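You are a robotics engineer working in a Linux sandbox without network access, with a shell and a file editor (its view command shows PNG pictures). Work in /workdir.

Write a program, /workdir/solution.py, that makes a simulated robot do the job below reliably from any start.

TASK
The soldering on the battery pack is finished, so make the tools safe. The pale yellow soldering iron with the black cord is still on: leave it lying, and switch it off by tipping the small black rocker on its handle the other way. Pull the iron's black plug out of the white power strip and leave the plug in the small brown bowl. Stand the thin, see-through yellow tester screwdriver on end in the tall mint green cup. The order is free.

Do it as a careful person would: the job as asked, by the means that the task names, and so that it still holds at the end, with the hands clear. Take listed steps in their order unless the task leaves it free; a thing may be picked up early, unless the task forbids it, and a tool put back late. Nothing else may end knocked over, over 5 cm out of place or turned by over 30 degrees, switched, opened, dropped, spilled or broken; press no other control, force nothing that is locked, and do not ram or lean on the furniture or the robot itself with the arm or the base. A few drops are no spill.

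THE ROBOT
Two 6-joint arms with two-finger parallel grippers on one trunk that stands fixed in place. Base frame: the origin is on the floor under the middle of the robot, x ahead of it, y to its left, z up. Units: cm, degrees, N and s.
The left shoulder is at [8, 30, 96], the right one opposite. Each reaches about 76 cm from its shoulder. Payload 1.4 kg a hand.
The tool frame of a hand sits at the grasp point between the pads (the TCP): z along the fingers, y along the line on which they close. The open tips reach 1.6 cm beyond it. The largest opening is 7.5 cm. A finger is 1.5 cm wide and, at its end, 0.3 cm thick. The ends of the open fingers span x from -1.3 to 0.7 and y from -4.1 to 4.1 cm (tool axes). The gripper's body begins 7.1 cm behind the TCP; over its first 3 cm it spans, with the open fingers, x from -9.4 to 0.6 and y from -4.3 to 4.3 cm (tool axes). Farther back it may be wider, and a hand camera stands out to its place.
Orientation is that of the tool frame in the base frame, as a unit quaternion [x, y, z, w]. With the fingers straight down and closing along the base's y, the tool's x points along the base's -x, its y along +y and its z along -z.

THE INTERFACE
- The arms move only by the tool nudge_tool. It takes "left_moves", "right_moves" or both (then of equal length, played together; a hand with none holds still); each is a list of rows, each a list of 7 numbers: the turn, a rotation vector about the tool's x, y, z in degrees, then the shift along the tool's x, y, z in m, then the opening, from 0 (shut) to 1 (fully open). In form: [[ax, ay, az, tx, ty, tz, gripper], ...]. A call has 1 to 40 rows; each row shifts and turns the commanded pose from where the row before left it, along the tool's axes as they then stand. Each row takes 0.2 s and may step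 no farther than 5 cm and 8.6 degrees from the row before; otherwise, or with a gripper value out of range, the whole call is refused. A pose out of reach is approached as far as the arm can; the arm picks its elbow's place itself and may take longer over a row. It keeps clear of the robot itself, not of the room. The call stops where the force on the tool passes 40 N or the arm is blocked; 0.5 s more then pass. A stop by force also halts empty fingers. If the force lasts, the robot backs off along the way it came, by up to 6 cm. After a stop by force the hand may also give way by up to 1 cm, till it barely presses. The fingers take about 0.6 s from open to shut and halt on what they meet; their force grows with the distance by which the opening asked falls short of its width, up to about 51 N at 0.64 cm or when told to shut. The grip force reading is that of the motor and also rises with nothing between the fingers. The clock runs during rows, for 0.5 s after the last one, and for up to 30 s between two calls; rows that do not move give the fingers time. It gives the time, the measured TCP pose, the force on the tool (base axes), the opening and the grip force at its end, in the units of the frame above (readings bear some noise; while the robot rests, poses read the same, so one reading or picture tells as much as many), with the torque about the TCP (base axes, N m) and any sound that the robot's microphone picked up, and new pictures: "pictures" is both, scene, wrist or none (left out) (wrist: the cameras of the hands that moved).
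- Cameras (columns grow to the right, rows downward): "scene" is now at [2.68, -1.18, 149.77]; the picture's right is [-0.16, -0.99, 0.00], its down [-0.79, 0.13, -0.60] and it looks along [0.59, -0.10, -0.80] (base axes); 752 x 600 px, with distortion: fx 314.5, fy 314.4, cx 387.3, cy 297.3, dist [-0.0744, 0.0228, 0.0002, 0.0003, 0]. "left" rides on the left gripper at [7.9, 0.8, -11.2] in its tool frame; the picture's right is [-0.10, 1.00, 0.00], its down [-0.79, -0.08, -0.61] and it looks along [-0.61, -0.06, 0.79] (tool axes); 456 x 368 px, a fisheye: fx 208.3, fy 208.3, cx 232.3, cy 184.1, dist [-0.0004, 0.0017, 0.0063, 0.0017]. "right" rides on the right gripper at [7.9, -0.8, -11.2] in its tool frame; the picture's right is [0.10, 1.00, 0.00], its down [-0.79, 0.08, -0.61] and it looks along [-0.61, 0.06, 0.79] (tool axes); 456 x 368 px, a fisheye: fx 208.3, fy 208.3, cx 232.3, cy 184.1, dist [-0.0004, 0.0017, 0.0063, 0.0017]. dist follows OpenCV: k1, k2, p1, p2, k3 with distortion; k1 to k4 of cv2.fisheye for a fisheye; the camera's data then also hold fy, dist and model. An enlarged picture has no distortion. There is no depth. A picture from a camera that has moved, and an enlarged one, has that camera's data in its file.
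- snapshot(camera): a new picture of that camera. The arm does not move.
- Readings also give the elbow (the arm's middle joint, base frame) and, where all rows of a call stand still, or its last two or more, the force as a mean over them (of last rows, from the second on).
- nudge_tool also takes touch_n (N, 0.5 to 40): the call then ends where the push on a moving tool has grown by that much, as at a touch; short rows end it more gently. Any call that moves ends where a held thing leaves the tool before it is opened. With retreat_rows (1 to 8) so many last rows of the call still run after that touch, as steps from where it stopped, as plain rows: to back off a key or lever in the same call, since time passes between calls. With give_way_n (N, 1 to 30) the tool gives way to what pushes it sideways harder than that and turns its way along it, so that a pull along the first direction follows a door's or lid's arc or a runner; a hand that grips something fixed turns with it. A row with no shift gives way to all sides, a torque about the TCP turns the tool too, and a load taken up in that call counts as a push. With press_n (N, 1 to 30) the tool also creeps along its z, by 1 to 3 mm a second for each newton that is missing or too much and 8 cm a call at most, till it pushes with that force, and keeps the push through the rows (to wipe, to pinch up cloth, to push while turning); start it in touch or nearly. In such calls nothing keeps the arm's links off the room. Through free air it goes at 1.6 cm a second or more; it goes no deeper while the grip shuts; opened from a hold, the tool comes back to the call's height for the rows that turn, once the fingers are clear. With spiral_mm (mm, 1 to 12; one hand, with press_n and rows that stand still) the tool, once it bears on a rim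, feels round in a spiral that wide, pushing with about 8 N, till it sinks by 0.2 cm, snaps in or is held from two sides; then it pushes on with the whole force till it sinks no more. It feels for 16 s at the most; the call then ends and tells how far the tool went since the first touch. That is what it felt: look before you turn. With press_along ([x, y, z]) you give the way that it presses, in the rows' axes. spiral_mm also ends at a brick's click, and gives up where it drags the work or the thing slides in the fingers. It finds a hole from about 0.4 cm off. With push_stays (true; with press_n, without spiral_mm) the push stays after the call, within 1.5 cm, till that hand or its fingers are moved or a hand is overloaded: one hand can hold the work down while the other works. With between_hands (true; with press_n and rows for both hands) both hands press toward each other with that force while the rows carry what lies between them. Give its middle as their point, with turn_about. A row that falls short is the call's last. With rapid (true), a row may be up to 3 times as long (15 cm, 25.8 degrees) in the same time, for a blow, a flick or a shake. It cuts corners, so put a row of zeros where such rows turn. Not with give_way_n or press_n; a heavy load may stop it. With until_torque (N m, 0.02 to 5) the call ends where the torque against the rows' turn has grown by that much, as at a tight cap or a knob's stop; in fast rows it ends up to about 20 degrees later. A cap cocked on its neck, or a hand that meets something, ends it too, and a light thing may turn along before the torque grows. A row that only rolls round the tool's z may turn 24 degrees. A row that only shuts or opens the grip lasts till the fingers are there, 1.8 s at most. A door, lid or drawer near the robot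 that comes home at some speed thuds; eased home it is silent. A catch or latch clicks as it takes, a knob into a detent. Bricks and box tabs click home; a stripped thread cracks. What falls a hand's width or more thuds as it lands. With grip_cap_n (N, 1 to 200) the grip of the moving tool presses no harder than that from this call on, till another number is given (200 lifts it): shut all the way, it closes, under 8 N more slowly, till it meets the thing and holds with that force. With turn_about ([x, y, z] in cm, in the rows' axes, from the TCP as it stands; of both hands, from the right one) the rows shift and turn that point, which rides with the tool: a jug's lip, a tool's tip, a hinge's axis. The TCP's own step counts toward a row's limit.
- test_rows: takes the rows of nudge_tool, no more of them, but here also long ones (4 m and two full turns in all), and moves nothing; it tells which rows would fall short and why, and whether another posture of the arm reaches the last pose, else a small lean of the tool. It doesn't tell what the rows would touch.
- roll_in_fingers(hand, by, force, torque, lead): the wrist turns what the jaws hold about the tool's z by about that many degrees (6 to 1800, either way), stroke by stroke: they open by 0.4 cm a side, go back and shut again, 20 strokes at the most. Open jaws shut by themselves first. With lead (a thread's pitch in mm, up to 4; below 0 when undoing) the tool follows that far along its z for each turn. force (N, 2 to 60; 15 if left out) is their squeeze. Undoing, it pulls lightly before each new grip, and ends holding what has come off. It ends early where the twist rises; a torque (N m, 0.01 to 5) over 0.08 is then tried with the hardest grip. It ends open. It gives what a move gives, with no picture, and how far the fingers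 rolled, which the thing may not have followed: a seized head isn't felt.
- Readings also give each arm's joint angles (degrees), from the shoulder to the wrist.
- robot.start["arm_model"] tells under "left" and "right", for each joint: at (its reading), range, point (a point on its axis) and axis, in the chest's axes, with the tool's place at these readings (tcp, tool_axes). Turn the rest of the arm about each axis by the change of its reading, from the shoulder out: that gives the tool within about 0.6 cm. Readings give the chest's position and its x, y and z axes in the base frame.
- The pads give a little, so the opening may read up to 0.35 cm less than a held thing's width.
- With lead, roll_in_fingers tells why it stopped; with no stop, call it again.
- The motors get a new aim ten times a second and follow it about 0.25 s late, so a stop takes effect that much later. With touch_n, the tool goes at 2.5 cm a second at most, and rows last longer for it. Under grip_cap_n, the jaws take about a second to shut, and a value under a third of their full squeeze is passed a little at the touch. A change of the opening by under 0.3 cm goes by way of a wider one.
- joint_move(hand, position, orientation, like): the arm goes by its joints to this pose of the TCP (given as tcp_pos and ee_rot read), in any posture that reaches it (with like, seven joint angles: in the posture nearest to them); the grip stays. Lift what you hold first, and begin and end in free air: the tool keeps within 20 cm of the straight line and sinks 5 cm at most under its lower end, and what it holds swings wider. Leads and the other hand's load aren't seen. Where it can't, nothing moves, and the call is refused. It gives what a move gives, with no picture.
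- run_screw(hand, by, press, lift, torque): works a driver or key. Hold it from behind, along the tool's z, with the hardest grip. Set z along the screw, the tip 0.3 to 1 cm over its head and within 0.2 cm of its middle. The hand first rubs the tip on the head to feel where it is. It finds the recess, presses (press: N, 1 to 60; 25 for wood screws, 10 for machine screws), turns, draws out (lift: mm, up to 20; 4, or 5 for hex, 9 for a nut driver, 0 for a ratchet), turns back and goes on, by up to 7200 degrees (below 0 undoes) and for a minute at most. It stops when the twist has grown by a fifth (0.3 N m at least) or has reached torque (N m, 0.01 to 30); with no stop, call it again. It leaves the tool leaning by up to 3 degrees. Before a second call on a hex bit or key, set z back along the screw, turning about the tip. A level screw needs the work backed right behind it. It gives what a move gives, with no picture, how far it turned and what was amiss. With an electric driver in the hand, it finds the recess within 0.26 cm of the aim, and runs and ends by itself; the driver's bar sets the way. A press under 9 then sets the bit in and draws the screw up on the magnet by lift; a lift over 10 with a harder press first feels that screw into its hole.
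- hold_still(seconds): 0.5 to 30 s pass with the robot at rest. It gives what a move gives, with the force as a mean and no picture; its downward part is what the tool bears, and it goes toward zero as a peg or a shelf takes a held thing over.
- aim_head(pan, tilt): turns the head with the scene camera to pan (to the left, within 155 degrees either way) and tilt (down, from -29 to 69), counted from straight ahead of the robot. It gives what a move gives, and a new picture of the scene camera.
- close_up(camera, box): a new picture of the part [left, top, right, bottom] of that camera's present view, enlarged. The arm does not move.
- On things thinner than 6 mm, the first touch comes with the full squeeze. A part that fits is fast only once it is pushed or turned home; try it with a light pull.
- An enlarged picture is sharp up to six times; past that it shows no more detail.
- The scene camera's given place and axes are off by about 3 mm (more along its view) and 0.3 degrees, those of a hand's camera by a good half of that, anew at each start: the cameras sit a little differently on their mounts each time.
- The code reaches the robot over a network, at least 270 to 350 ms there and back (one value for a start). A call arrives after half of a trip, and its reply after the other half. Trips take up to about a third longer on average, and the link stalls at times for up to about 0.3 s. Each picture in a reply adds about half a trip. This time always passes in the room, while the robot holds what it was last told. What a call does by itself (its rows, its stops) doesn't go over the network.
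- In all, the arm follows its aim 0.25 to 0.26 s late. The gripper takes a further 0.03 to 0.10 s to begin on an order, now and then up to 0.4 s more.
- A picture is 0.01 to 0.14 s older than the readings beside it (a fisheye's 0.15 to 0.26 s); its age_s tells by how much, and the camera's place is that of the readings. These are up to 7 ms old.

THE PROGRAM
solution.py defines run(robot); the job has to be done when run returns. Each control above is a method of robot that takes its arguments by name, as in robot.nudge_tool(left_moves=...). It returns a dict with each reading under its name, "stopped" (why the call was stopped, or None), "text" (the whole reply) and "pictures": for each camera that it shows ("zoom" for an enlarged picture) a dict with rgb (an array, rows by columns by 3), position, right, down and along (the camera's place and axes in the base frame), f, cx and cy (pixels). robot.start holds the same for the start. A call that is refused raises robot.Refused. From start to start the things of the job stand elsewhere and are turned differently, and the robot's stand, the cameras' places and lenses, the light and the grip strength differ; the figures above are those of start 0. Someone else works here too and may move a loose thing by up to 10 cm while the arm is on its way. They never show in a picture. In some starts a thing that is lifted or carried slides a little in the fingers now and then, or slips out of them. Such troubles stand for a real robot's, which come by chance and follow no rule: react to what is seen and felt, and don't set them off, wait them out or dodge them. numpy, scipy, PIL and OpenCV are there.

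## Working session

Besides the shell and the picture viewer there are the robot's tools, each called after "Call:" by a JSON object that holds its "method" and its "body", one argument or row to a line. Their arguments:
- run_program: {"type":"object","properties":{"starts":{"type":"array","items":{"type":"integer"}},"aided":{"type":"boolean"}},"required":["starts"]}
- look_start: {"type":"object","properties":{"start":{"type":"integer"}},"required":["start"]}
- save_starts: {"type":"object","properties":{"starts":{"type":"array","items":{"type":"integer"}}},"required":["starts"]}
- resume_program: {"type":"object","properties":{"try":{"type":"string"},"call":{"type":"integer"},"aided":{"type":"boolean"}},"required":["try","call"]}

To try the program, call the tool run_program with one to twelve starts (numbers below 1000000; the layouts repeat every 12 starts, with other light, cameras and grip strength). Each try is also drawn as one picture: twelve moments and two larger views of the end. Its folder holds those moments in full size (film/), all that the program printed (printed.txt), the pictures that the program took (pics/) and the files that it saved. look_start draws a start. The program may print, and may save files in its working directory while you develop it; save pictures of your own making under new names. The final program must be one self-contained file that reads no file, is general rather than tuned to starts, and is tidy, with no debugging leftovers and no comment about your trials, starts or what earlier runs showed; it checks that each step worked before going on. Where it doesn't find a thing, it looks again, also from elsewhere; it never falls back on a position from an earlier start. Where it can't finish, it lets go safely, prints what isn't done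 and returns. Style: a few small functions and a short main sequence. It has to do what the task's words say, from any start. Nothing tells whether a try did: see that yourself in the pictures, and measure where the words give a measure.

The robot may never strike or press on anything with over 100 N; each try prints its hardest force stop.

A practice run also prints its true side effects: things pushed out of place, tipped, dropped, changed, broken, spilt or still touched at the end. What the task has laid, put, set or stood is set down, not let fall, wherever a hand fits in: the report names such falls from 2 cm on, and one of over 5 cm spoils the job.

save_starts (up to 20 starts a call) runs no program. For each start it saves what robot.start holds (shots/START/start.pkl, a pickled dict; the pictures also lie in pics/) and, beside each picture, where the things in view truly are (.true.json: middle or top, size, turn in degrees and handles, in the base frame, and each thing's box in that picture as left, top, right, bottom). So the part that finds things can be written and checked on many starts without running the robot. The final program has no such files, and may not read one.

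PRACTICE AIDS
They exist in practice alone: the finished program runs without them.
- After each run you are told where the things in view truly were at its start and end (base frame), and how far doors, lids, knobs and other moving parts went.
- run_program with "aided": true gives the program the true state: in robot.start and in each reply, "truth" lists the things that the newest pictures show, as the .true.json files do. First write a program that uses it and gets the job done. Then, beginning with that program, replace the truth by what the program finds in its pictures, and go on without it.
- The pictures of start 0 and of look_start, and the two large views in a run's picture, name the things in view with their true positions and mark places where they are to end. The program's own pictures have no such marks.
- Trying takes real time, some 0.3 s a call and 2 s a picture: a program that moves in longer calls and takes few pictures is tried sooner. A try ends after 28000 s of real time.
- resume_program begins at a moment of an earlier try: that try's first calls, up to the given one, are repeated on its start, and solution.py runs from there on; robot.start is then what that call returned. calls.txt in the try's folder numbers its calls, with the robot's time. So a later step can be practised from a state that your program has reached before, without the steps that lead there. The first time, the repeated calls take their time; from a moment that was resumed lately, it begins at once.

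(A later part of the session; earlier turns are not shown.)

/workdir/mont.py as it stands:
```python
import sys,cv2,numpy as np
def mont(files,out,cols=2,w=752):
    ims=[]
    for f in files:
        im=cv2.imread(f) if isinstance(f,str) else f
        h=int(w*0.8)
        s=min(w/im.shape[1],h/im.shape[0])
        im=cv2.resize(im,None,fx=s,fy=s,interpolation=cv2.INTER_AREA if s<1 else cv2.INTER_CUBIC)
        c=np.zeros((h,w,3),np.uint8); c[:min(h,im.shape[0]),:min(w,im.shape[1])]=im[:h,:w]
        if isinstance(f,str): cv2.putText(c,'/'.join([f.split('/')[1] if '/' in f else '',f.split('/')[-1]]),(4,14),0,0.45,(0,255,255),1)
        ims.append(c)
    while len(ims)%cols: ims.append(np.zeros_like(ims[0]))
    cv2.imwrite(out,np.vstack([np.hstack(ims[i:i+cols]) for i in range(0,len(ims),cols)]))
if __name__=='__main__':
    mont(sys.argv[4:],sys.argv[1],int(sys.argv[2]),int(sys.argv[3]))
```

Call:
{"method": "run_program", "body": {
  "starts": [0]
}}

```text
start 0: the program ran to its end; ended at 13 s after 15 calls; force stops 0; side effects: none; picture: runs/003_start0/film.png
truly, at the start (base frame, cm): iron switch middle [35.5, -6.4, 77.3], turned to 12.0 degrees (shut -12.0, open 12.0); iron plug middle [69.5, -40.5, 79.6], turned -90.0 degrees; brown scrap bowl middle [61.3, -20.1, 76.4], turned 178.0 degrees; neon mains tester middle [47.3, 8.1, 75.7], turned -85.0 degrees; mint pen cup middle [54.3, -7.7, 79.6], turned 177.0 degrees; white balance wire middle [32.2, 16.5, 79.7]; grey power lead middle [40.9, 24.1, 77.9]; red power lead middle [27.5, 16.2, 79.0]; work lamp head middle [56.2, 29.3, 91.9], turned to -0.0 degrees (shut -35.0, open 35.0); tweezers leg middle [33.7, 28.7, 75.4], turned to -0.0 degrees (shut 0.0, open 5.0);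 steel tweezers middle [33.7, 30.1, 75.4], turned -69.0 degrees; bare battery pack middle [34.7, 17.4, 77.3], turned -106.0 degrees; battery case lid middle [45.2, 32.2, 76.5], turned 88.0 degrees; glue gun cord middle [44.8, 35.2, 75.1]; soldering iron middle [37.8, -1.7, 76.0], turned -118.0 degrees; solder spool middle [47.5, 24.0, 76.3], turned -90.0 degrees
truly, at the end (base frame, cm): iron switch middle [35.5, -6.4, 77.3], turned to 12.0 degrees (shut -12.0, open 12.0); iron plug middle [69.5, -40.5, 79.6], turned -90.0 degrees; brown scrap bowl middle [61.3, -20.1, 76.4], turned 178.0 degrees; neon mains tester middle [47.3, 8.1, 75.7], turned -85.0 degrees; mint pen cup middle [54.3, -7.7, 79.6], turned 177.0 degrees; iron stand middle [57.0, -48.0, 77.1], turned -90.0 degrees; white balance wire middle [32.2, 16.5, 79.7]; aluminium heat sink middle [80.5, -25.5, 76.4], turned -78.0 degrees; power strip switch middle [69.5, -60.0, 78.5], turned to 12.0 degrees (shut -12.0, open 12.0); grey power lead middle [40.9, 24.1, 77.9]; red power lead middle [27.5, 16.2, 79.0]; work lamp head middle [56.2, 29.3, 91.9], turned to -0.0 degrees (shut -35.0, open 35.0); tweezers leg middle [33.7, 28.7, 75.4], turned to -0.0 degrees (shut 0.0, open 5.0); red half case middle [40.0, -42.8, 76.0], turned -87.0 degrees; steel tweezers middle [33.7, 30.1, 75.4], turned -69.0 degrees; bare battery pack middle [34.7, 17.4, 77.3], turned -106.0 degrees
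truly, parts that move: iron switch turns from -12 (shut) to 12 (open) degrees: 12 at the start, 12 to 12 on the way, 12 at the end; work lamp head turns from -35 (shut) to 35 (open) degrees: -0 at the start, -0 to -0 on the way, -0 at the end; tweezers leg turns from 0 (shut) to 5 (open) degrees: -0 at the start, -0 to -0 on the way, -0 at the end; grey spare knob turns from -135 (shut) to 135 (open) degrees: -0 at the start, -0 to -0 on the way, -0 at the end; power strip switch turns from -12 (shut) to 12 (open) degrees: 12 at the start, 12 to 12 on the way, 12 at the end
clock: 2.0
left_tcp_pos: [30.61, 29.79, 103.28]
left_ee_rot: [0.005, 1.0, -0.003, 0.001]
left_force: [-0.2, 0.1, -0.3]
left_torque: [0.01, -0.01, 0.02]
left_gripper_width: 7.49
left_gripper_force: 0.0
left_joint angles: [0.3, 4.9, 0.0, 87.4, 87.6, 89.6, -0.3]
left_elbow: [10.2, 29.99, 122.29]
right_tcp_pos: [14.95, -61.82, 103.04]
right_ee_rot: [0.57, 0.811, -0.076, 0.107]
right_force: [-1.0, 3.2, -2.6]
right_torque: [0.01, 0.06, 0.0]
right_gripper_width: 7.49
right_gripper_force: 0.0
right_joint angles: [-74.3, 9.6, 0.0, 81.9, 73.5, 89.0, -4.0]
right_elbow: [7.71, -36.2, 121.98]
chest position: [0.01, -0.01, 96.0]
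chest axes: [[1.0, -0.0002, 0.0], [0.0002, 1.0, 0.0], [0.0, 0.0, 1.0]]
head pan, tilt: [-9.2, 53.3]
clock: 7.6
left_tcp_pos: [30.6, 29.8, 103.28]
left_ee_rot: [0.005, 1.0, -0.003, 0.001]
left_force: [-0.5, 0.0, -0.1]
left_torque: [0.01, -0.01, 0.03]
left_gripper_width: 7.49
left_gripper_force: 0.1
left_joint angles: [0.3, 4.9, 0.0, 87.4, 87.6, 89.6, -0.3]
left_elbow: [10.2, 29.99, 122.29]
right_tcp_pos: [61.96, -37.68, 92.62]
right_ee_rot: [0.068, 0.92, -0.029, 0.385]
right_force: [3.6, 0.7, 0.3]
right_torque: [0.13, 0.1, 0.02]
right_gripper_width: 7.49
right_gripper_force: 0.0
right_joint angles: [-7.7, 36.4, 0.0, 77.9, 20.3, 90.6, 0.6]
right_elbow: [23.49, -32.3, 117.29]
chest position: [0.01, -0.01, 96.0]
chest axes: [[1.0, 0.0002, 0.0], [-0.0002, 1.0, 0.0], [0.0, 0.0, 1.0]]
head pan, tilt: [-20.0, 48.0]
clock: 11.4
left_tcp_pos: [30.6, 29.8, 103.28]
left_ee_rot: [0.005, 1.0, -0.003, 0.001]
left_force: [-1.0, -0.5, 0.6]
left_mean force: [-0.07, -0.07, 0.02]
left_torque: [-0.02, 0.01, 0.0]
left_gripper_width: 7.49
left_gripper_force: 0.1
left_joint angles: [0.3, 4.9, 0.0, 87.4, 87.6, 89.6, -0.3]
left_elbow: [10.2, 29.99, 122.29]
right_tcp_pos: [62.01, -37.72, 92.61]
right_ee_rot: [0.069, 0.92, -0.029, 0.386]
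right_force: [-2.7, 1.2, 0.7]
right_mean force: [-3.38, 1.08, 0.47]
right_torque: [0.0, 0.03, 0.03]
right_gripper_width: 0.0
right_gripper_force: 39.2
right_joint angles: [-7.7, 36.4, 0.0, 77.9, 20.1, 90.6, 0.6]
right_elbow: [23.51, -32.38, 117.19]
right joints allow a turn about the tool's z of: [120.0, -120.0]
chest position: [0.01, -0.01, 96.0]
chest axes: [[1.0, 0.0, 0.0], [0.0, 1.0, 0.0], [0.0, 0.0, 1.0]]
head pan, tilt: [-20.0, 48.0]
```

```bash
cd /workdir; P=runs/003_start0/pics; ls $P | grep png | tr '\n' ' '; python3 mont.py pics/a.png 2 752 $P/003_zoom.png $P/004_zoom.png $P/006_zoom.png $P/007_zoom.png;  python3 mont.py pics/b.png 3 600 $P/009_right.png $P/010_zoom.png $P/012_zoom.png $P/013_right.png $P/014_zoom.png $P/015_zoom.png
```

```text
000_left.png 000_right.png 000_scene.png 002_scene.png 003_zoom.png 004_zoom.png 005_zoom.png 006_zoom.png 007_zoom.png 009_right.png 010_zoom.png 011_scene.png 012_zoom.png 013_right.png 014_zoom.png 015_zoom.png 
```

View /workdir/pics/a.png

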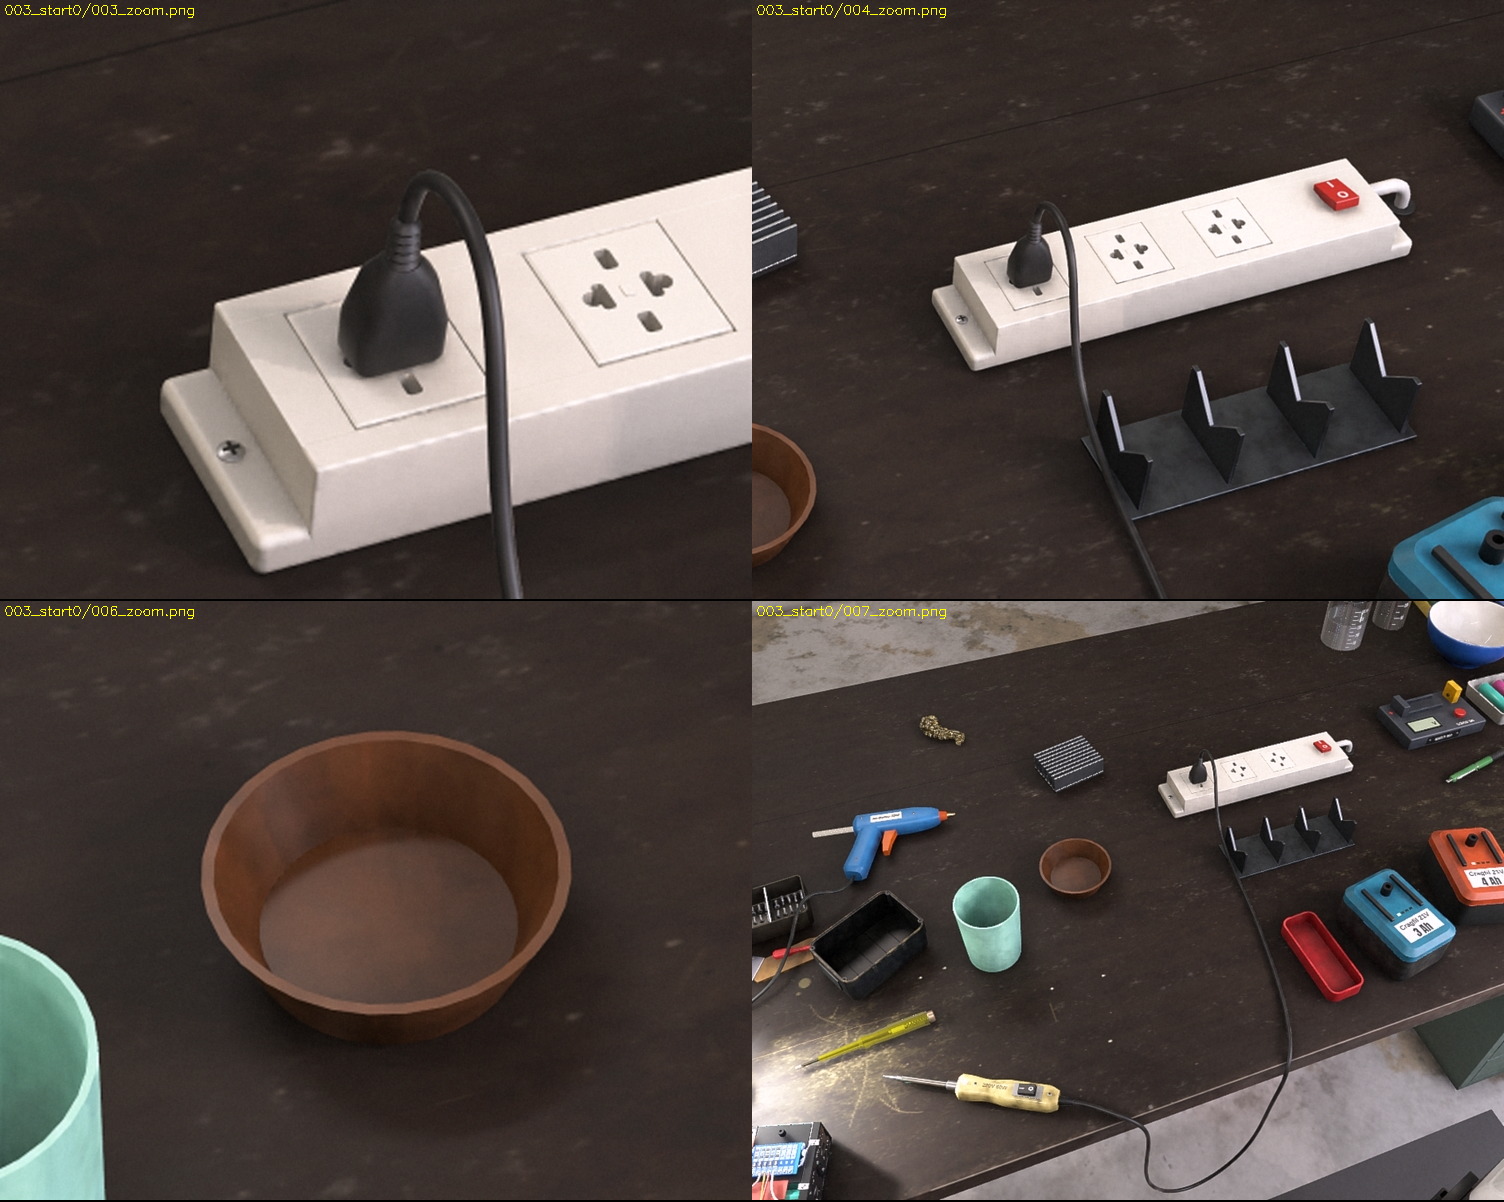

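View /workdir/pics/b.png

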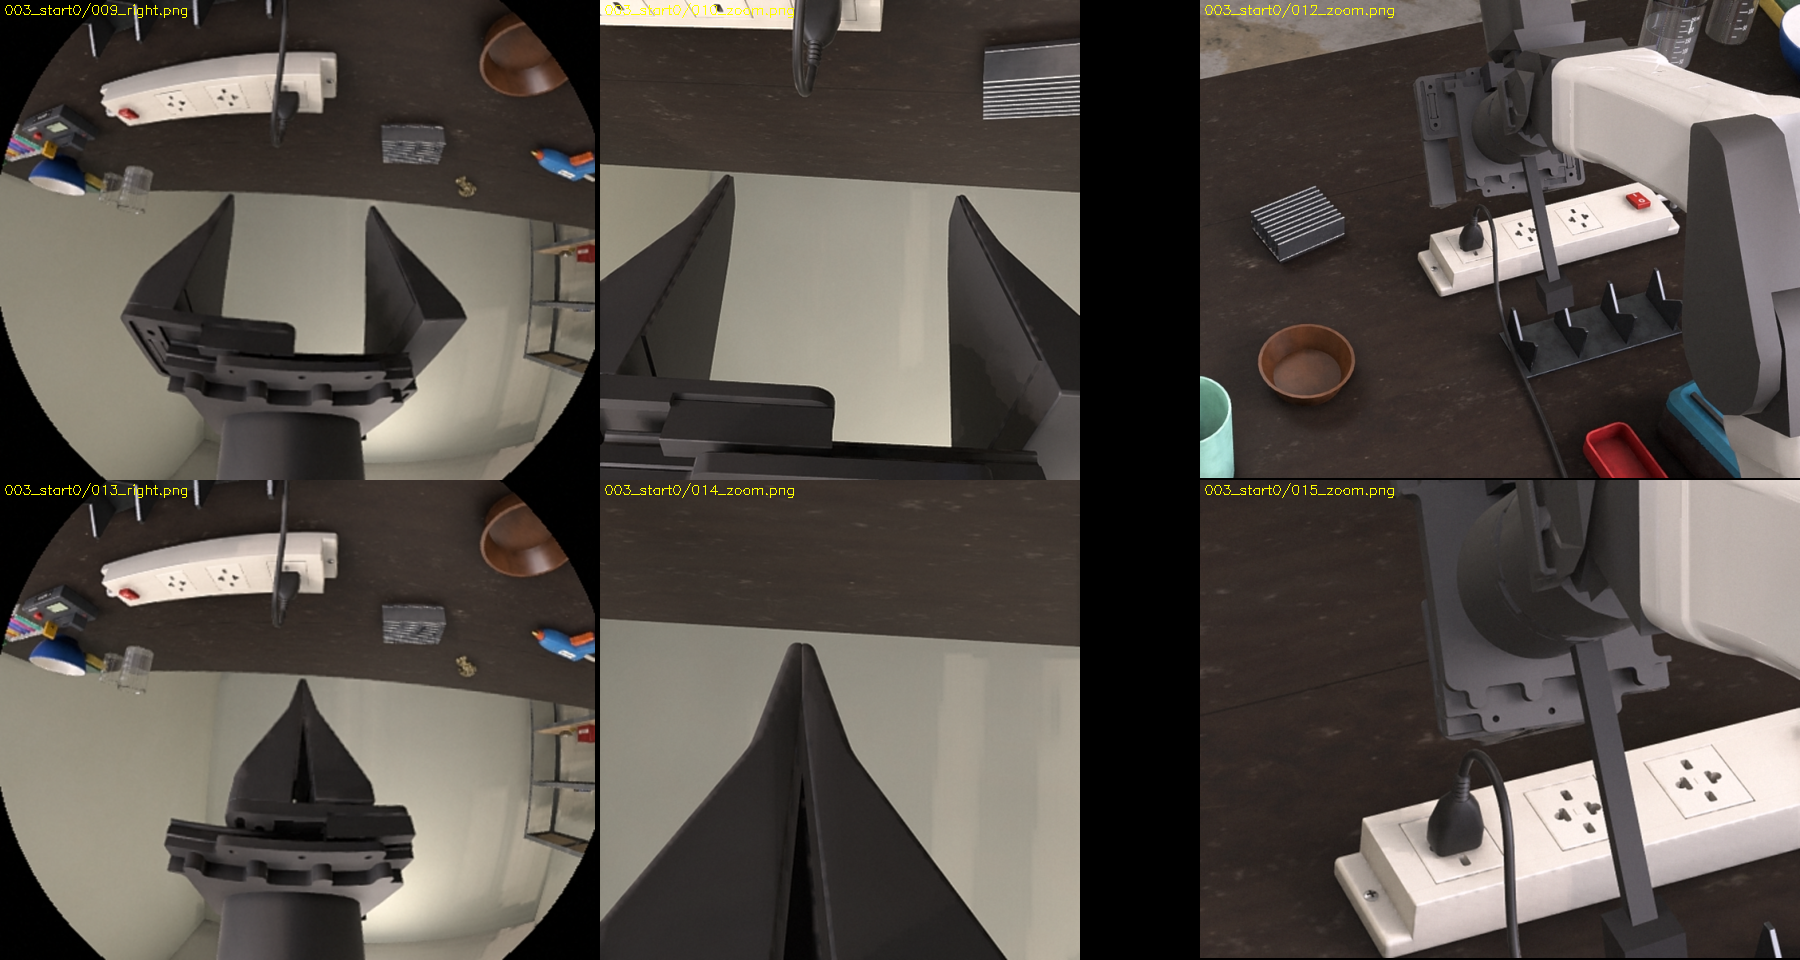

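```bash
cd /workdir; cat > cam.py <<'E'
import numpy as np, cv2, json
def load(p):
    p=p.replace('.png','')
    d=json.load(open(p+'.json'))
    for k in ('position','right','down','along'): d[k]=np.array(d[k])
    d['rgb']=cv2.imread(p+'.png')[:,:,::-1].copy()
    return d
def project(pic,p):
    d=np.asarray(p,float)-pic['position']
    x,y,z=d@pic['right'],d@pic['down'],d@pic['along']
    r=np.hypot(x,y)+1e-9
    if pic.get('model')=='fisheye':
        t=np.arctan2(r,z); k=pic['dist']
        s=t*(1+k[0]*t**2+k[1]*t**4+k[2]*t**6+k[3]*t**8)/r
    else:
        z=np.maximum(z,1e-3)
        k=pic.get('dist',[0,0]); r2=(r/z)**2
        s=(1+k[0]*r2+k[1]*r2*r2)/z
    return np.stack([pic['f']*x*s+pic['cx'],pic.get('fy',pic['f'])*y*s+pic['cy']],-1)
def topview(pic,c,half,res=0.05,z=75):
    g=np.arange(-half,half,res)
    X,Y=np.meshgrid(c[0]-g,c[1]-g,indexing='ij')
    uv=project(pic,np.stack([X,Y,np.full_like(X,z)],-1)).astype(np.float32)
    return cv2.remap(pic['rgb'],uv[...,0],uv[...,1],cv2.INTER_LINEAR)
E
cat > t.py <<'E'
from cam import *
P='runs/003_start0/pics/'
out=[]
for n in ['004_zoom','007_zoom','009_right']:
    p=load(P+n)
    im=topview(p,[70,-35],18,0.06)
    out.append(np.clip(im[:,:,::-1]*2.5,0,255).astype(np.uint8))
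cv2.imwrite('pics/a.png',np.hstack(out))
E
python3 t.py
```

```text
(no output)
```

View /workdir/pics/a.png

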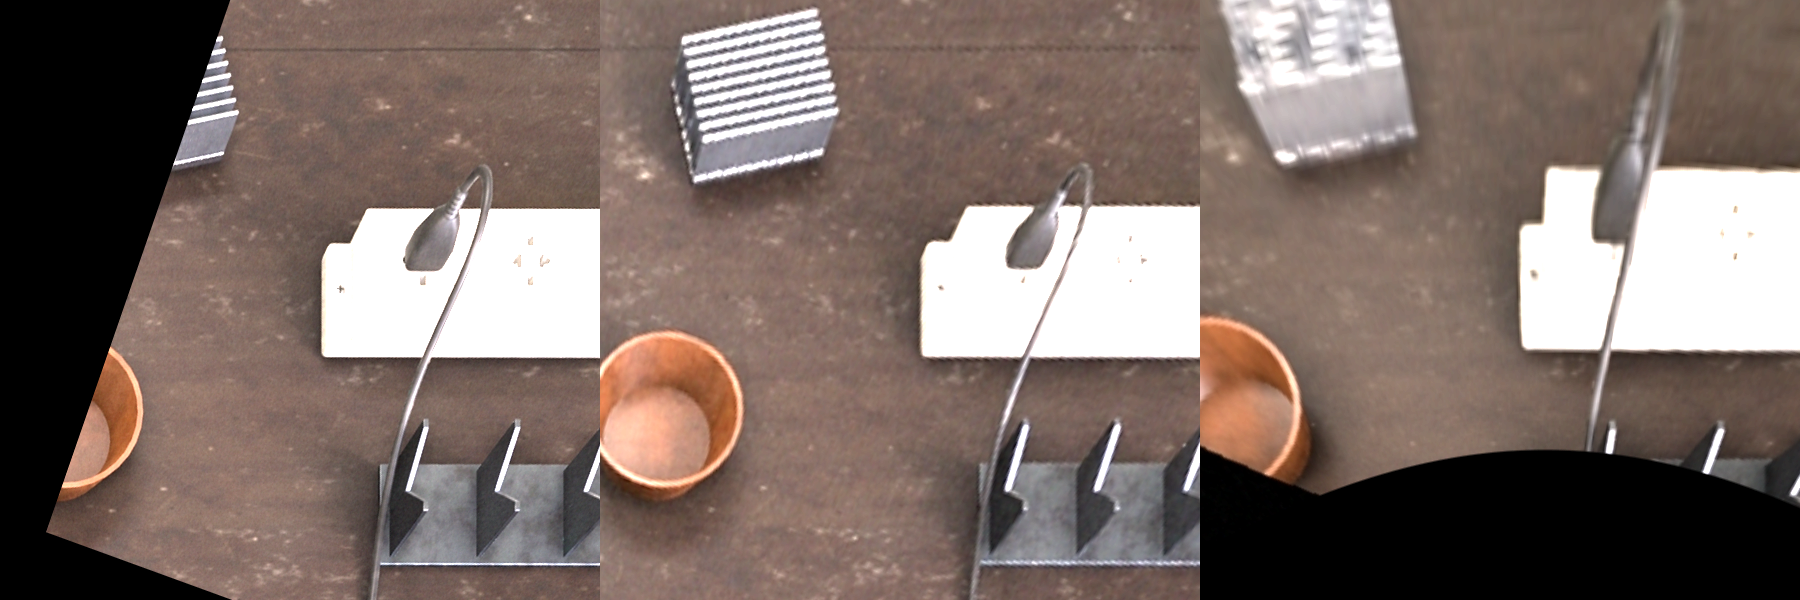

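```bash
cd /workdir; cat > lib0.py <<'E'
import numpy as np, cv2, pickle
from scipy.spatial.transform import Rotation as Rot
np.set_printoptions(precision=2,suppress=True,linewidth=200)
def tool(heading,tilt,roll=0):
    return (Rot.from_euler('z',heading,degrees=True)*Rot.from_euler('y',180-tilt,degrees=True)*Rot.from_euler('z',roll,degrees=True))
def project(pic,p):
    d=np.asarray(p,float)-pic['position']
    x,y,z=d@pic['right'],d@pic['down'],d@pic['along']
    r=np.hypot(x,y)+1e-9
    if pic.get('model')=='fisheye':
        t=np.arctan2(r,z); k=pic['dist']
        s=t*(1+k[0]*t**2+k[1]*t**4+k[2]*t**6+k[3]*t**8)/r
    else:
        z=np.maximum(z,1e-3)
        k=pic.get('dist',[0,0]); r2=(r/z)**2
        s=(1+k[0]*r2+k[1]*r2*r2)/z
    return np.stack([pic['f']*x*s+pic['cx'],pic.get('fy',pic['f'])*y*s+pic['cy']],-1)
class Hand:
    def __init__(s,robot,side='right'):
        s.robot=robot; s.side=side; s.take(robot.start); s.cp,s.cR=s.p,s.R; s.g=1
    def take(s,r):
        s.r=r; s.p=np.array(r[s.side+'_tcp_pos']); s.R=Rot.from_quat(r[s.side+'_ee_rot']); s.F=np.array(r[s.side+'_force'])
    def jump(s,p,R):
        s.take(s.robot.joint_move(hand=s.side,position=[float(v) for v in p],orientation=[float(v) for v in R.as_quat()])); s.cp,s.cR=np.array(p,float),R
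        s.log('jump')
    def log(s,n):
        r=s.r
        print(n,r['clock'],'cmd',s.cp,'err',s.p-s.cp,np.degrees((s.R*s.cR.inv()).as_rotvec()),'F',s.F,'w',r[s.side+'_gripper_width'],r[s.side+'_gripper_force'],r['stopped'],[l for l in r['text'].split('\n') if not l.startswith(('left_','right_','chest','head','clock','right joints','left joints'))])
    def move(s,p=None,R=None,g=None,step=2.5,turn=6,n=1,**kw):
        p=s.cp if p is None else np.array(p,float); R=s.cR if R is None else R
        if g is not None: s.g=g
        rv=(s.cR.inv()*R).as_rotvec()
        n=int(max(n,np.ceil(np.linalg.norm(p-s.cp)/step),np.ceil(np.degrees(np.linalg.norm(rv))/turn)))
        rows=[]
        for i in range(n):
            Ri=s.cR*Rot.from_rotvec(rv*i/n)
            rows.append([float(v) for v in [*np.degrees(rv/n),*(Ri.inv().apply((p-s.cp)/n)/100),s.g]])
        s.take(s.robot.nudge_tool(**{s.side+'_moves':rows},**kw)); s.cp,s.cR=p,R
        s.log('move')
        return s.r
def zoom(robot,cam,pic,p,h):
    u,v=project(pic,p)
    return robot.close_up(camera=cam,box=[int(u-h),int(v-h*.8),int(u+h),int(v+h*.8)])
def T(r,name):
    for t in r['truth']:
        if t['name']==name: return t
E
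cat lib0.py > solution.py; cat >> solution.py <<'E'
def run(robot):
    h=Hand(robot)
    h.jump([15,-62,103],tool(-70,15))
    r=robot.aim_head(pan=-12,tilt=52)
    pic=r['pictures']['scene']
    sw=np.array(T(r,'iron switch')['centre']); pl=np.array(T(r,'iron plug')['centre']); te=np.array(T(r,'neon mains tester')['centre']); cup=np.array(T(r,'mint pen cup')['centre']); bo=np.array(T(r,'brown scrap bowl')['centre'])
    for p in (sw+[5,-8,0],pl+[-5,5,0],te,cup+[0,-8,0]): zoom(robot,'scene',pic,p,90)
    def look():
        robot.snapshot(camera='right')
        robot.close_up(camera='right',box=[100,0,360,208])
    h.jump(sw+[0,0,14],tool(30,0,0)); look()
    h.move(sw+[0,0,6],g=0); look()
    for i in range(6): h.move(h.cp+[0.1,0,0])
    for i in range(6): h.move(h.cp+[0,0.1,0])
    for i in range(6): h.move(h.cp+[0,0,-0.1])
    look()
    h.move(sw+[0,0,6],tool(30,0,-60)); look()
    h.move(sw+[0,0,16])
    h.move(te+[0,-3,17],tool(40,0,-45),g=0.5); look()
    h.move([50,-30,100],tool(0,40,0))
    h.move(pl+[-3,0,14],tool(-12,55,0)); look()
    h.move(pl+[0,0,6],tool(-12,55,0)); look()
    for i in range(6): h.move(h.cp+[0,0.1,0])
    for i in range(6): h.move(h.cp+[0,0,0.1])
    h.move(pl+[-3,0,14],tool(-12,55,0))
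    h.move(bo+[0,0,14],tool(5,50,0)); look()
    h.move(cup+[0,0,22],tool(20,70,0)); look()
E
```

```text
(no output)
```

Call:
{"method": "run_program", "body": {
  "starts": [0,6,11],
  "aided": true
}}

```text
start 0: the program ran to its end; ended at 69 s after 65 calls; force stops 0; side effects: none; picture: runs/004_start0/film.png
truly, at the start (base frame, cm): iron switch middle [35.5, -6.4, 77.3], turned to 12.0 degrees (shut -12.0, open 12.0); iron plug middle [69.5, -40.5, 79.6], turned -90.0 degrees; brown scrap bowl middle [61.3, -20.1, 76.4], turned 178.0 degrees; neon mains tester middle [47.3, 8.1, 75.7], turned -85.0 degrees; mint pen cup middle [54.3, -7.7, 79.6], turned 177.0 degrees; white balance wire middle [32.2, 16.5, 79.7]; grey power lead middle [40.9, 24.1, 77.9]; red power lead middle [27.5, 16.2, 79.0]; work lamp head middle [56.2, 29.3, 91.9], turned to -0.0 degrees (shut -35.0, open 35.0); tweezers leg middle [33.7, 28.7, 75.4], turned to -0.0 degrees (shut 0.0, open 5.0); steel tweezers middle [33.7, 30.1, 75.4], turned -69.0 degrees; bare battery pack middle [34.7, 17.4, 77.3], turned -106.0 degrees; battery case lid middle [45.2, 32.2, 76.5], turned 88.0 degrees; glue gun cord middle [44.8, 35.2, 75.1]; soldering iron middle [37.8, -1.7, 76.0], turned -118.0 degrees; solder spool middle [47.5, 24.0, 76.3], turned -90.0 degrees
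truly, at the end (base frame, cm): iron switch middle [35.5, -6.4, 77.3], turned to 12.0 degrees (shut -12.0, open 12.0); iron plug middle [69.5, -40.5, 79.6], turned -90.0 degrees; brown scrap bowl middle [61.3, -20.1, 76.4], turned 178.0 degrees; neon mains tester middle [47.3, 8.1, 75.7], turned -85.0 degrees; mint pen cup middle [54.3, -7.7, 79.6], turned 177.0 degrees; white balance wire middle [32.2, 16.5, 79.7]; grey power lead middle [40.9, 24.1, 77.9]; red power lead middle [27.5, 16.2, 79.0]; work lamp head middle [56.2, 29.3, 91.9], turned to -0.0 degrees (shut -35.0, open 35.0); tweezers leg middle [33.7, 28.7, 75.4], turned to -0.0 degrees (shut 0.0, open 5.0); steel tweezers middle [33.7, 30.1, 75.4], turned -69.0 degrees; bare battery pack middle [34.7, 17.4, 77.3], turned -106.0 degrees; soldering iron middle [37.8, -1.7, 76.0], turned -118.0 degrees; solder wire middle [46.3, 24.2, 78.0]; battery case lid middle [45.2, 32.2, 76.5], turned 88.0 degrees; glue gun cord middle [44.8, 35.2, 75.1]
truly, parts that move: iron switch turns from -12 (shut) to 12 (open) degrees: 12 at the start, 12 to 12 on the way, 12 at the end; work lamp head turns from -35 (shut) to 35 (open) degrees: -0 at the start, -0 to -0 on the way, -0 at the end; tweezers leg turns from 0 (shut) to 5 (open) degrees: -0 at the start, -0 to -0 on the way, -0 at the end; grey spare knob turns from -135 (shut) to 135 (open) degrees: -0 at the start, -0 to -0 on the way, -0 at the end; power strip switch turns from -12 (shut) to 12 (open) degrees: 12 at the start, 12 to 12 on the way, 12 at the end
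 0.49 -0.65] F [ 6.7  5.  -1.3] w 0.0 37.3 None []
move 35.4 cmd [35.5 -6.4 93.3] err [-0.05 -0.2  -0.75] [-0.73  0.73 -0.49] F [-2.1 -3.1 -2.7] w 0.0 37.9 None []
move 37.0 cmd [47.3  5.1 92.7] err [-6.55 -6.59  0.62] [ 0.54 -0.59  2.73] F [-7.3 -6.3 -1.4] w 3.79 0.0 None ['right hand out of reach, approached as far as the arm can: row 4 (row 4: joint 4 at its end (1 is at the shoulder); short by 2.3 cm and 1.0 degrees)']
move 41.9 cmd [ 50. -30. 100.] err [-5.08 -6.35 -0.18] [0.1  0.7  3.09] F [-0.5  1.2 -1.1] w 3.79 0.0 None []
move 44.5 cmd [ 66.5 -40.5  93.6] err [-4.95 -5.24  0.37] [0.2  0.05 3.44] F [-8.4  3.5 -0.2] w 3.79 0.1 None []
move 47.0 cmd [ 69.5 -40.5  85.6] err [-4.88 -5.6   0.59] [0.26 0.15 3.08] F [-10.2   2.7   1.1] w 3.79 0.1 None []
move 49.0 cmd [ 69.5 -40.4  85.6] err [-4.73 -5.62  0.7 ] [ 0.12 -0.25  3.02] F [-1.3 -0.1  1.5] w 3.79 0.1 None []
move 50.0 cmd [ 69.5 -40.3  85.6] err [-4.71 -5.59  0.71] [ 0.17 -0.26  2.92] F [-2.   0.   0.8] w 3.79 0.0 None []
move 51.0 cmd [ 69.5 -40.2  85.6] err [-4.68 -5.59  0.67] [ 0.17 -0.26  2.92] F [-5.2  0.7  2.4] w 3.79 0.1 None []
move 52.0 cmd [ 69.5 -40.1  85.6] err [-4.65 -5.58  0.67] [ 0.12 -0.25  3.02] F [-2.6  0.4  0.8] w 3.79 0.2 None []
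move 53.1 cmd [ 69.5 -40.   85.6] err [-4.58 -5.57  0.76] [ 0.16 -0.36  2.92] F [ 1.7 -1.6  0.4] w 3.79 0.0 None []
move 54.1 cmd [ 69.5 -39.9  85.6] err [-4.55 -5.6   0.74] [ 0.16 -0.36  2.92] F [-0.7 -1.1  1.1] w 3.79 0.1 None []
move 55.1 cmd [ 69.5 -39.9  85.7] err [-4.56 -5.59  0.65] [ 0.16 -0.36  2.92] F [ 2.1 -1.3  0.6] w 3.79 0.1 None []
move 56.1 cmd [ 69.5 -39.9  85.8] err [-4.56 -5.58  0.51] [ 0.17 -0.26  2.92] F [-5.3  0.9  1.3] w 3.79 0.0 None []
move 57.1 cmd [ 69.5 -39.9  85.9] err [-4.56 -5.58  0.45] [ 0.16 -0.36  2.92] F [ 0.1 -0.2 -0.4] w 3.79 0.1 None []
move 58.1 cmd [ 69.5 -39.9  86. ] err [-4.56 -5.56  0.34] [ 0.16 -0.36  2.92] F [-0.5  0.  -0.5] w 3.79 0.1 None []
move 59.2 cmd [ 69.5 -39.9  86.1] err [-4.56 -5.56  0.24] [ 0.16 -0.36  2.92] F [-1.1  0.5 -0.1] w 3.79 0.0 None []
move 60.2 cmd [ 69.5 -39.9  86.2] err [-4.57 -5.55  0.15] [ 0.17 -0.26  2.92] F [-1.9 -1.1 -1.4] w 3.79 0.1 None []
move 61.8 cmd [ 66.5 -40.5  93.6] err [-4.37 -5.47 -0.19] [ 0.34 -0.17  2.61] F [ 6.6 -1.5 -0.6] w 3.79 0.1 None []
move 64.4 cmd [ 61.3 -20.1  90.4] err [-5.36 -6.   -0.32] [0.19 0.58 2.69] F [ 2.7 -0.9 -0.6] w 3.79 0.1 None []
move 67.8 cmd [ 54.3  -7.7 101.6] err [-5.93 -6.31 -0.14] [-0.22  0.47  2.71] F [5.9 2.  1.2] w 3.79 0.1 None []

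start 6: the program ran to its end; ended at 73 s after 65 calls; force stops 0; side effects: none; picture: runs/004_start6/film.png
truly, at the start (base frame, cm): iron switch middle [40.5, -11.4, 77.3], turned to 12.0 degrees (shut -12.0, open 12.0); iron plug middle [74.5, -45.5, 79.6], turned -90.0 degrees; brown scrap bowl middle [74.0, -36.5, 76.4], turned 86.0 degrees; neon mains tester middle [53.3, 5.5, 75.7], turned -84.0 degrees; mint pen cup middle [61.6, -22.5, 79.6], turned 85.0 degrees; tweezers leg middle [38.7, 23.7, 75.4], turned to -0.0 degrees (shut 0.0, open 5.0); steel tweezers middle [38.7, 25.1, 75.4], turned -69.0 degrees; red power lead middle [32.5, 11.2, 79.0]; grey power lead middle [45.9, 19.1, 77.9]; bare battery pack middle [39.7, 12.4, 77.3], turned -106.0 degrees; grey spare knob middle [46.6, 44.0, 78.5], turned to -0.0 degrees (shut -135.0, open 135.0); work lamp head middle [61.2, 24.3, 91.9], turned to -0.0 degrees (shut -35.0, open 35.0); direct socket middle [51.4, 43.2, 80.5], turned -88.0 degrees; black spare knob middle [46.6, 46.6, 78.5], turned to -0.0 degrees (shut -135.0, open 135.0); battery case lid middle [50.2, 27.2, 76.5], turned 88.0 degrees; glue gun cord middle [49.8, 30.2, 75.1]
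truly, at the end (base frame, cm): iron switch middle [40.5, -11.4, 77.3], turned to 12.0 degrees (shut -12.0, open 12.0); iron plug middle [74.5, -45.5, 79.6], turned -90.0 degrees; brown scrap bowl middle [74.0, -36.5, 76.4], turned 86.0 degrees; neon mains tester middle [53.3, 5.5, 75.7], turned -84.0 degrees; mint pen cup middle [61.6, -22.5, 79.6], turned 85.0 degrees; tweezers leg middle [38.7, 23.7, 75.4], turned to -0.0 degrees (shut 0.0, open 5.0); steel tweezers middle [38.7, 25.1, 75.4], turned -69.0 degrees; white balance wire middle [37.2, 11.5, 79.7]; red power lead middle [32.5, 11.2, 79.0]; grey power lead middle [45.9, 19.1, 77.9]; red half case middle [45.0, -47.8, 76.0], turned -87.0 degrees; bare battery pack middle [39.7, 12.4, 77.3], turned -106.0 degrees; grey spare knob middle [46.6, 44.0, 78.5], turned to -0.0 degrees (shut -135.0, open 135.0); work lamp head middle [61.2, 24.3, 91.9], turned to -0.0 degrees (shut -35.0, open 35.0); iron stand middle [62.0, -53.0, 77.1], turned -90.0 degrees; direct socket middle [51.4, 43.2, 80.5], turned -88.0 degrees
truly, parts that move: iron switch turns from -12 (shut) to 12 (open) degrees: 12 at the start, 12 to 12 on the way, 12 at the end; tweezers leg turns from 0 (shut) to 5 (open) degrees: -0 at the start, -0 to -0 on the way, -0 at the end; grey spare knob turns from -135 (shut) to 135 (open) degrees: -0 at the start, -0 to -0 on the way, -0 at the end; work lamp head turns from -35 (shut) to 35 (open) degrees: -0 at the start, -0 to -0 on the way, -0 at the end; black spare knob turns from -135 (shut) to 135 (open) degrees: -0 at the start, -0 to -0 on the way, -0 at the end; power strip switch turns from -12 (shut) to 12 (open) degrees: 12 at the start, 12 to 12 on the way, 12 at the end
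  -0.15 -0.44] [-0.49  0.81 -0.65] F [ 5.2  3.1 -0.6] w 0.0 45.1 None []
move 37.8 cmd [ 40.5 -11.4  93.3] err [-0.08 -0.15 -0.8 ] [-0.49  0.81 -0.49] F [-1.8 -2.2 -2.8] w 0.0 45.4 None []
move 39.3 cmd [53.3  2.5 92.7] err [-8.18 -9.27  0.71] [ 0.69 -0.92  3.38] F [-4.3 -3.8 -0.9] w 3.8 0.1 None ['right hand out of reach, approached as far as the arm can: row 3 (row 3: joint 4 at its end (1 is at the shoulder); short by 0.7 cm and 0.0 degrees)']
move 44.6 cmd [ 50. -30. 100.] err [-6.6  -9.22  0.06] [-0.31  0.34  3.55] F [-1.1  1.5 -0.8] w 3.8 0.0 None []
move 47.6 cmd [ 71.5 -45.5  93.6] err [-5.85 -7.69  1.03] [-0.19 -0.68  3.54] F [-11.    6.   -1.5] w 3.8 0.1 None []
move 50.3 cmd [ 74.5 -45.5  85.6] err [-5.99 -7.95  0.86] [ 0.13 -0.1   3.28] F [-2.3  0.6  0.1] w 3.8 0.0 None []
move 52.4 cmd [ 74.5 -45.4  85.6] err [-5.89 -8.03  0.83] [ 0.12 -0.2   3.28] F [-7.3  2.2  0.2] w 3.8 0.1 None []
move 53.6 cmd [ 74.5 -45.3  85.6] err [-5.8  -8.04  0.91] [-0.05 -0.34  3.33] F [ 0.1 -1.   0.8] w 3.8 0.1 None []
move 54.6 cmd [ 74.5 -45.2  85.6] err [-5.81 -8.03  0.69] [-0.1  -0.33  3.17] F [10.  -5.  -0.1] w 3.8 0.0 None []
move 55.7 cmd [ 74.5 -45.1  85.6] err [-5.91 -8.1   0.48] [ 0.08 -0.09  3.38] F [ 3.2 -2.7  0.4] w 3.8 0.1 None []
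move 56.8 cmd [ 74.5 -45.   85.6] err [-5.91 -8.09  0.3 ] [ 0.13 -0.1   3.28] F [ 4.7 -2.9  0.3] w 3.8 0.1 None []
move 57.9 cmd [ 74.5 -44.9  85.6] err [-6.   -8.17  0.07] [0.15 0.06 3.28] F [-5.   1.   0.6] w 3.8 0.1 None []
move 59.0 cmd [ 74.5 -44.9  85.7] err [-5.99 -8.17  0.02] [0.15 0.06 3.28] F [ 0.5 -1.6 -1.7] w 3.8 0.1 None []
move 60.0 cmd [ 74.5 -44.9  85.8] err [-5.96 -8.13 -0.06] [0.15 0.06 3.28] F [ 0.2 -0.3 -1.5] w 3.8 0.0 None []
move 61.2 cmd [ 74.5 -44.9  85.9] err [-5.95 -8.11 -0.16] [0.15 0.06 3.28] F [ 2.3 -2.  -1.3] w 3.8 0.0 None []
move 62.3 cmd [ 74.5 -44.9  86. ] err [-5.95 -8.1  -0.25] [0.15 0.06 3.28] F [ 1.2 -1.2 -1. ] w 3.8 0.1 None []
move 63.4 cmd [ 74.5 -44.9  86.1] err [-5.95 -8.09 -0.33] [0.15 0.06 3.28] F [ 1.2 -1.5 -0.7] w 3.8 0.1 None []
move 64.4 cmd [ 74.5 -44.9  86.2] err [-5.94 -8.08 -0.43] [0.15 0.06 3.28] F [ 0.5 -1.4 -1.6] w 3.8 0.0 None []
move 66.1 cmd [ 71.5 -45.5  93.6] err [-5.51 -7.85 -0.23] [ 0.17 -0.26  2.92] F [ 3.6 -2.4 -0.9] w 3.8 0.1 None []
move 67.8 cmd [ 74.  -36.5  90.4] err [-6.34 -8.26  0.99] [-0.05 -1.08  2.8 ] F [-1.3  0.6 -0.9] w 3.8 0.1 None []
move 71.5 cmd [ 61.6 -22.5 101.6] err [-6.92 -8.89 -0.08] [-0.04  0.34  2.68] F [ 7.1 -1.8  1.5] w 3.8 0.1 None []

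start 11: the program ran to its end; ended at 74 s after 65 calls; force stops 0; side effects: none; picture: runs/004_start11/film.png
truly, at the start (base frame, cm): iron switch middle [35.5, -1.4, 77.3], turned to 12.0 degrees (shut -12.0, open 12.0); iron plug middle [69.5, -35.5, 79.6], turned -90.0 degrees; brown scrap bowl middle [55.4, -17.9, 76.4], turned -161.0 degrees; neon mains tester middle [47.6, 14.3, 75.7], turned -89.0 degrees; mint pen cup middle [62.0, -2.2, 79.6], turned -2.0 degrees; white balance wire middle [32.2, 21.5, 79.7]; red power lead middle [27.5, 21.2, 79.0]; grey power lead middle [40.9, 29.1, 77.9]; bare battery pack middle [34.7, 22.4, 77.3], turned -106.0 degrees; tweezers leg middle [33.7, 33.7, 75.4], turned to -0.0 degrees (shut 0.0, open 5.0); work lamp head middle [56.2, 34.4, 91.9], turned to -0.0 degrees (shut -35.0, open 35.0); steel tweezers middle [33.7, 35.1, 75.4], turned -69.0 degrees; solder wire middle [46.3, 29.2, 78.0]; pink wire offcut middle [42.1, 30.0, 75.1]; solder spool middle [47.5, 29.0, 76.3], turned -90.0 degrees; battery case lid middle [45.2, 37.2, 76.5], turned 88.0 degrees
truly, at the end (base frame, cm): iron switch middle [35.5, -1.4, 77.3], turned to 12.0 degrees (shut -12.0, open 12.0); iron plug middle [69.5, -35.5, 79.6], turned -90.0 degrees; brown scrap bowl middle [55.4, -17.9, 76.4], turned -161.0 degrees; neon mains tester middle [47.6, 14.3, 75.7], turned -89.0 degrees; mint pen cup middle [62.0, -2.2, 79.6], turned -2.0 degrees; yellow balance wire middle [32.8, 24.0, 79.5]; white balance wire middle [32.2, 21.5, 79.7]; red power lead middle [27.5, 21.2, 79.0]; grey power lead middle [40.9, 29.1, 77.9]; bare battery pack middle [34.7, 22.4, 77.3], turned -106.0 degrees; tweezers leg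 middle [33.7, 33.7, 75.4], turned to -0.0 degrees (shut 0.0, open 5.0); work lamp head middle [56.2, 34.4, 91.9], turned to -0.0 degrees (shut -35.0, open 35.0); steel tweezers middle [33.7, 35.1, 75.4], turned -69.0 degrees; solder wire middle [46.3, 29.2, 78.0]; pink wire offcut middle [42.1, 30.0, 75.1]; solder spool middle [47.5, 29.0, 76.3], turned -90.0 degrees
truly, parts that move: iron switch turns from -12 (shut) to 12 (open) degrees: 12 at the start, 12 to 12 on the way, 12 at the end; tweezers leg turns from 0 (shut) to 5 (open) degrees: -0 at the start, -0 to -0 on the way, -0 at the end; work lamp head turns from -35 (shut) to 35 (open) degrees: -0 at the start, -0 to -0 on the way, -0 at the end; power strip switch turns from -12 (shut) to 12 (open) degrees: 12 at the start, 12 to 12 on the way, 12 at the end
-0.49  0.32 -0.65] F [ 3.7  4.1 -0.5] w 0.0 37.2 None []
move 39.0 cmd [35.5 -1.4 93.3] err [-0.04 -0.11 -0.81] [-0.89  0.73 -0.4 ] F [ 1.5  0.9 -1.8] w 0.0 37.3 None []
move 40.4 cmd [47.6 11.3 92.7] err [ -9.67 -10.17   0.58] [ 0.39 -0.42  4.19] F [-6.1 -6.6 -3. ] w 3.81 0.0 None ['right hand out of reach, approached as far as the arm can: row 2 (row 2: joint 4 at its end (1 is at the shoulder); short by 0.9 cm and 0.0 degrees)']
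move 45.8 cmd [ 50. -30. 100.] err [-7.22 -9.84  0.06] [-0.29  0.48  4.16] F [-4.8  2.5 -1.6] w 3.81 0.1 None []
move 48.2 cmd [ 66.5 -35.5  93.6] err [-6.86 -8.76  0.45] [0.25 0.2  4.36] F [-7.5  1.6 -0.6] w 3.81 0.0 None []
move 51.0 cmd [ 69.5 -35.5  85.6] err [-6.85 -8.54  0.58] [0.25 0.2  4.36] F [-9.2  1.2  1.4] w 3.81 0.2 None []
move 53.1 cmd [ 69.5 -35.4  85.6] err [-6.79 -8.54  0.63] [0.25 0.2  4.36] F [-3.4  0.9  0.3] w 3.81 0.1 None []
move 54.2 cmd [ 69.5 -35.3  85.6] err [-6.75 -8.57  0.68] [0.23 0.05 4.36] F [-1.8  0.   1.3] w 3.81 0.0 None []
move 55.3 cmd [ 69.5 -35.2  85.6] err [-6.69 -8.59  0.71] [0.23 0.05 4.36] F [-3.2  0.2  1.2] w 3.81 0.1 None []
move 56.4 cmd [ 69.5 -35.1  85.6] err [-6.64 -8.65  0.72] [ 0.22 -0.05  4.36] F [-0.4 -0.5 -0.3] w 3.81 0.0 None []
move 57.4 cmd [ 69.5 -35.   85.6] err [-6.58 -8.59  0.71] [ 0.21 -0.15  4.37] F [-3.5  1.1  1.9] w 3.81 0.0 None []
move 58.5 cmd [ 69.5 -34.9  85.6] err [-6.54 -8.59  0.73] [ 0.21 -0.15  4.37] F [ 0.7 -1.2  0.7] w 3.81 0.1 None []
move 59.6 cmd [ 69.5 -34.9  85.7] err [-6.54 -8.59  0.63] [ 0.21 -0.15  4.37] F [ 1.  -1.   0.9] w 3.81 0.0 None []
move 60.6 cmd [ 69.5 -34.9  85.8] err [-6.54 -8.55  0.55] [ 0.16 -0.15  4.21] F [ 4.3 -0.9  0.3] w 3.81 0.1 None []
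move 61.7 cmd [ 69.5 -34.9  85.9] err [-6.55 -8.47  0.42] [ 0.17 -0.05  4.21] F [-0.7 -0.4  0.2] w 3.81 0.0 None []
move 62.8 cmd [ 69.5 -34.9  86. ] err [-6.56 -8.55  0.35] [ 0.21 -0.15  4.37] F [-1.1  0.5 -2. ] w 3.81 0.1 None []
move 63.9 cmd [ 69.5 -34.9  86.1] err [-6.56 -8.49  0.26] [ 0.17 -0.05  4.21] F [-0.7 -0.2 -0.7] w 3.81 0.0 None []
move 64.9 cmd [ 69.5 -34.9  86.2] err [-6.56 -8.49  0.17] [ 0.22 -0.05  4.36] F [-0.1  0.6 -0.7] w 3.81 0.1 None []
move 66.7 cmd [ 66.5 -35.5  93.6] err [-6.32 -8.55 -0.26] [0.41 0.18 3.8 ] F [ 6.  -1.3 -1.4] w 3.81 0.0 None []
move 69.4 cmd [ 55.4 -17.9  90.4] err [-7.64 -9.47 -0.16] [0.03 0.31 4.13] F [ 5.1 -0.9  0.6] w 3.81 0.1 None []
move 73.1 cmd [ 62.   -2.2 101.6] err [-9.17 -9.32  0.17] [-0.27  0.43  3.81] F [-5.9 -2.9 -0.7] w 3.81 0.0 None []
```

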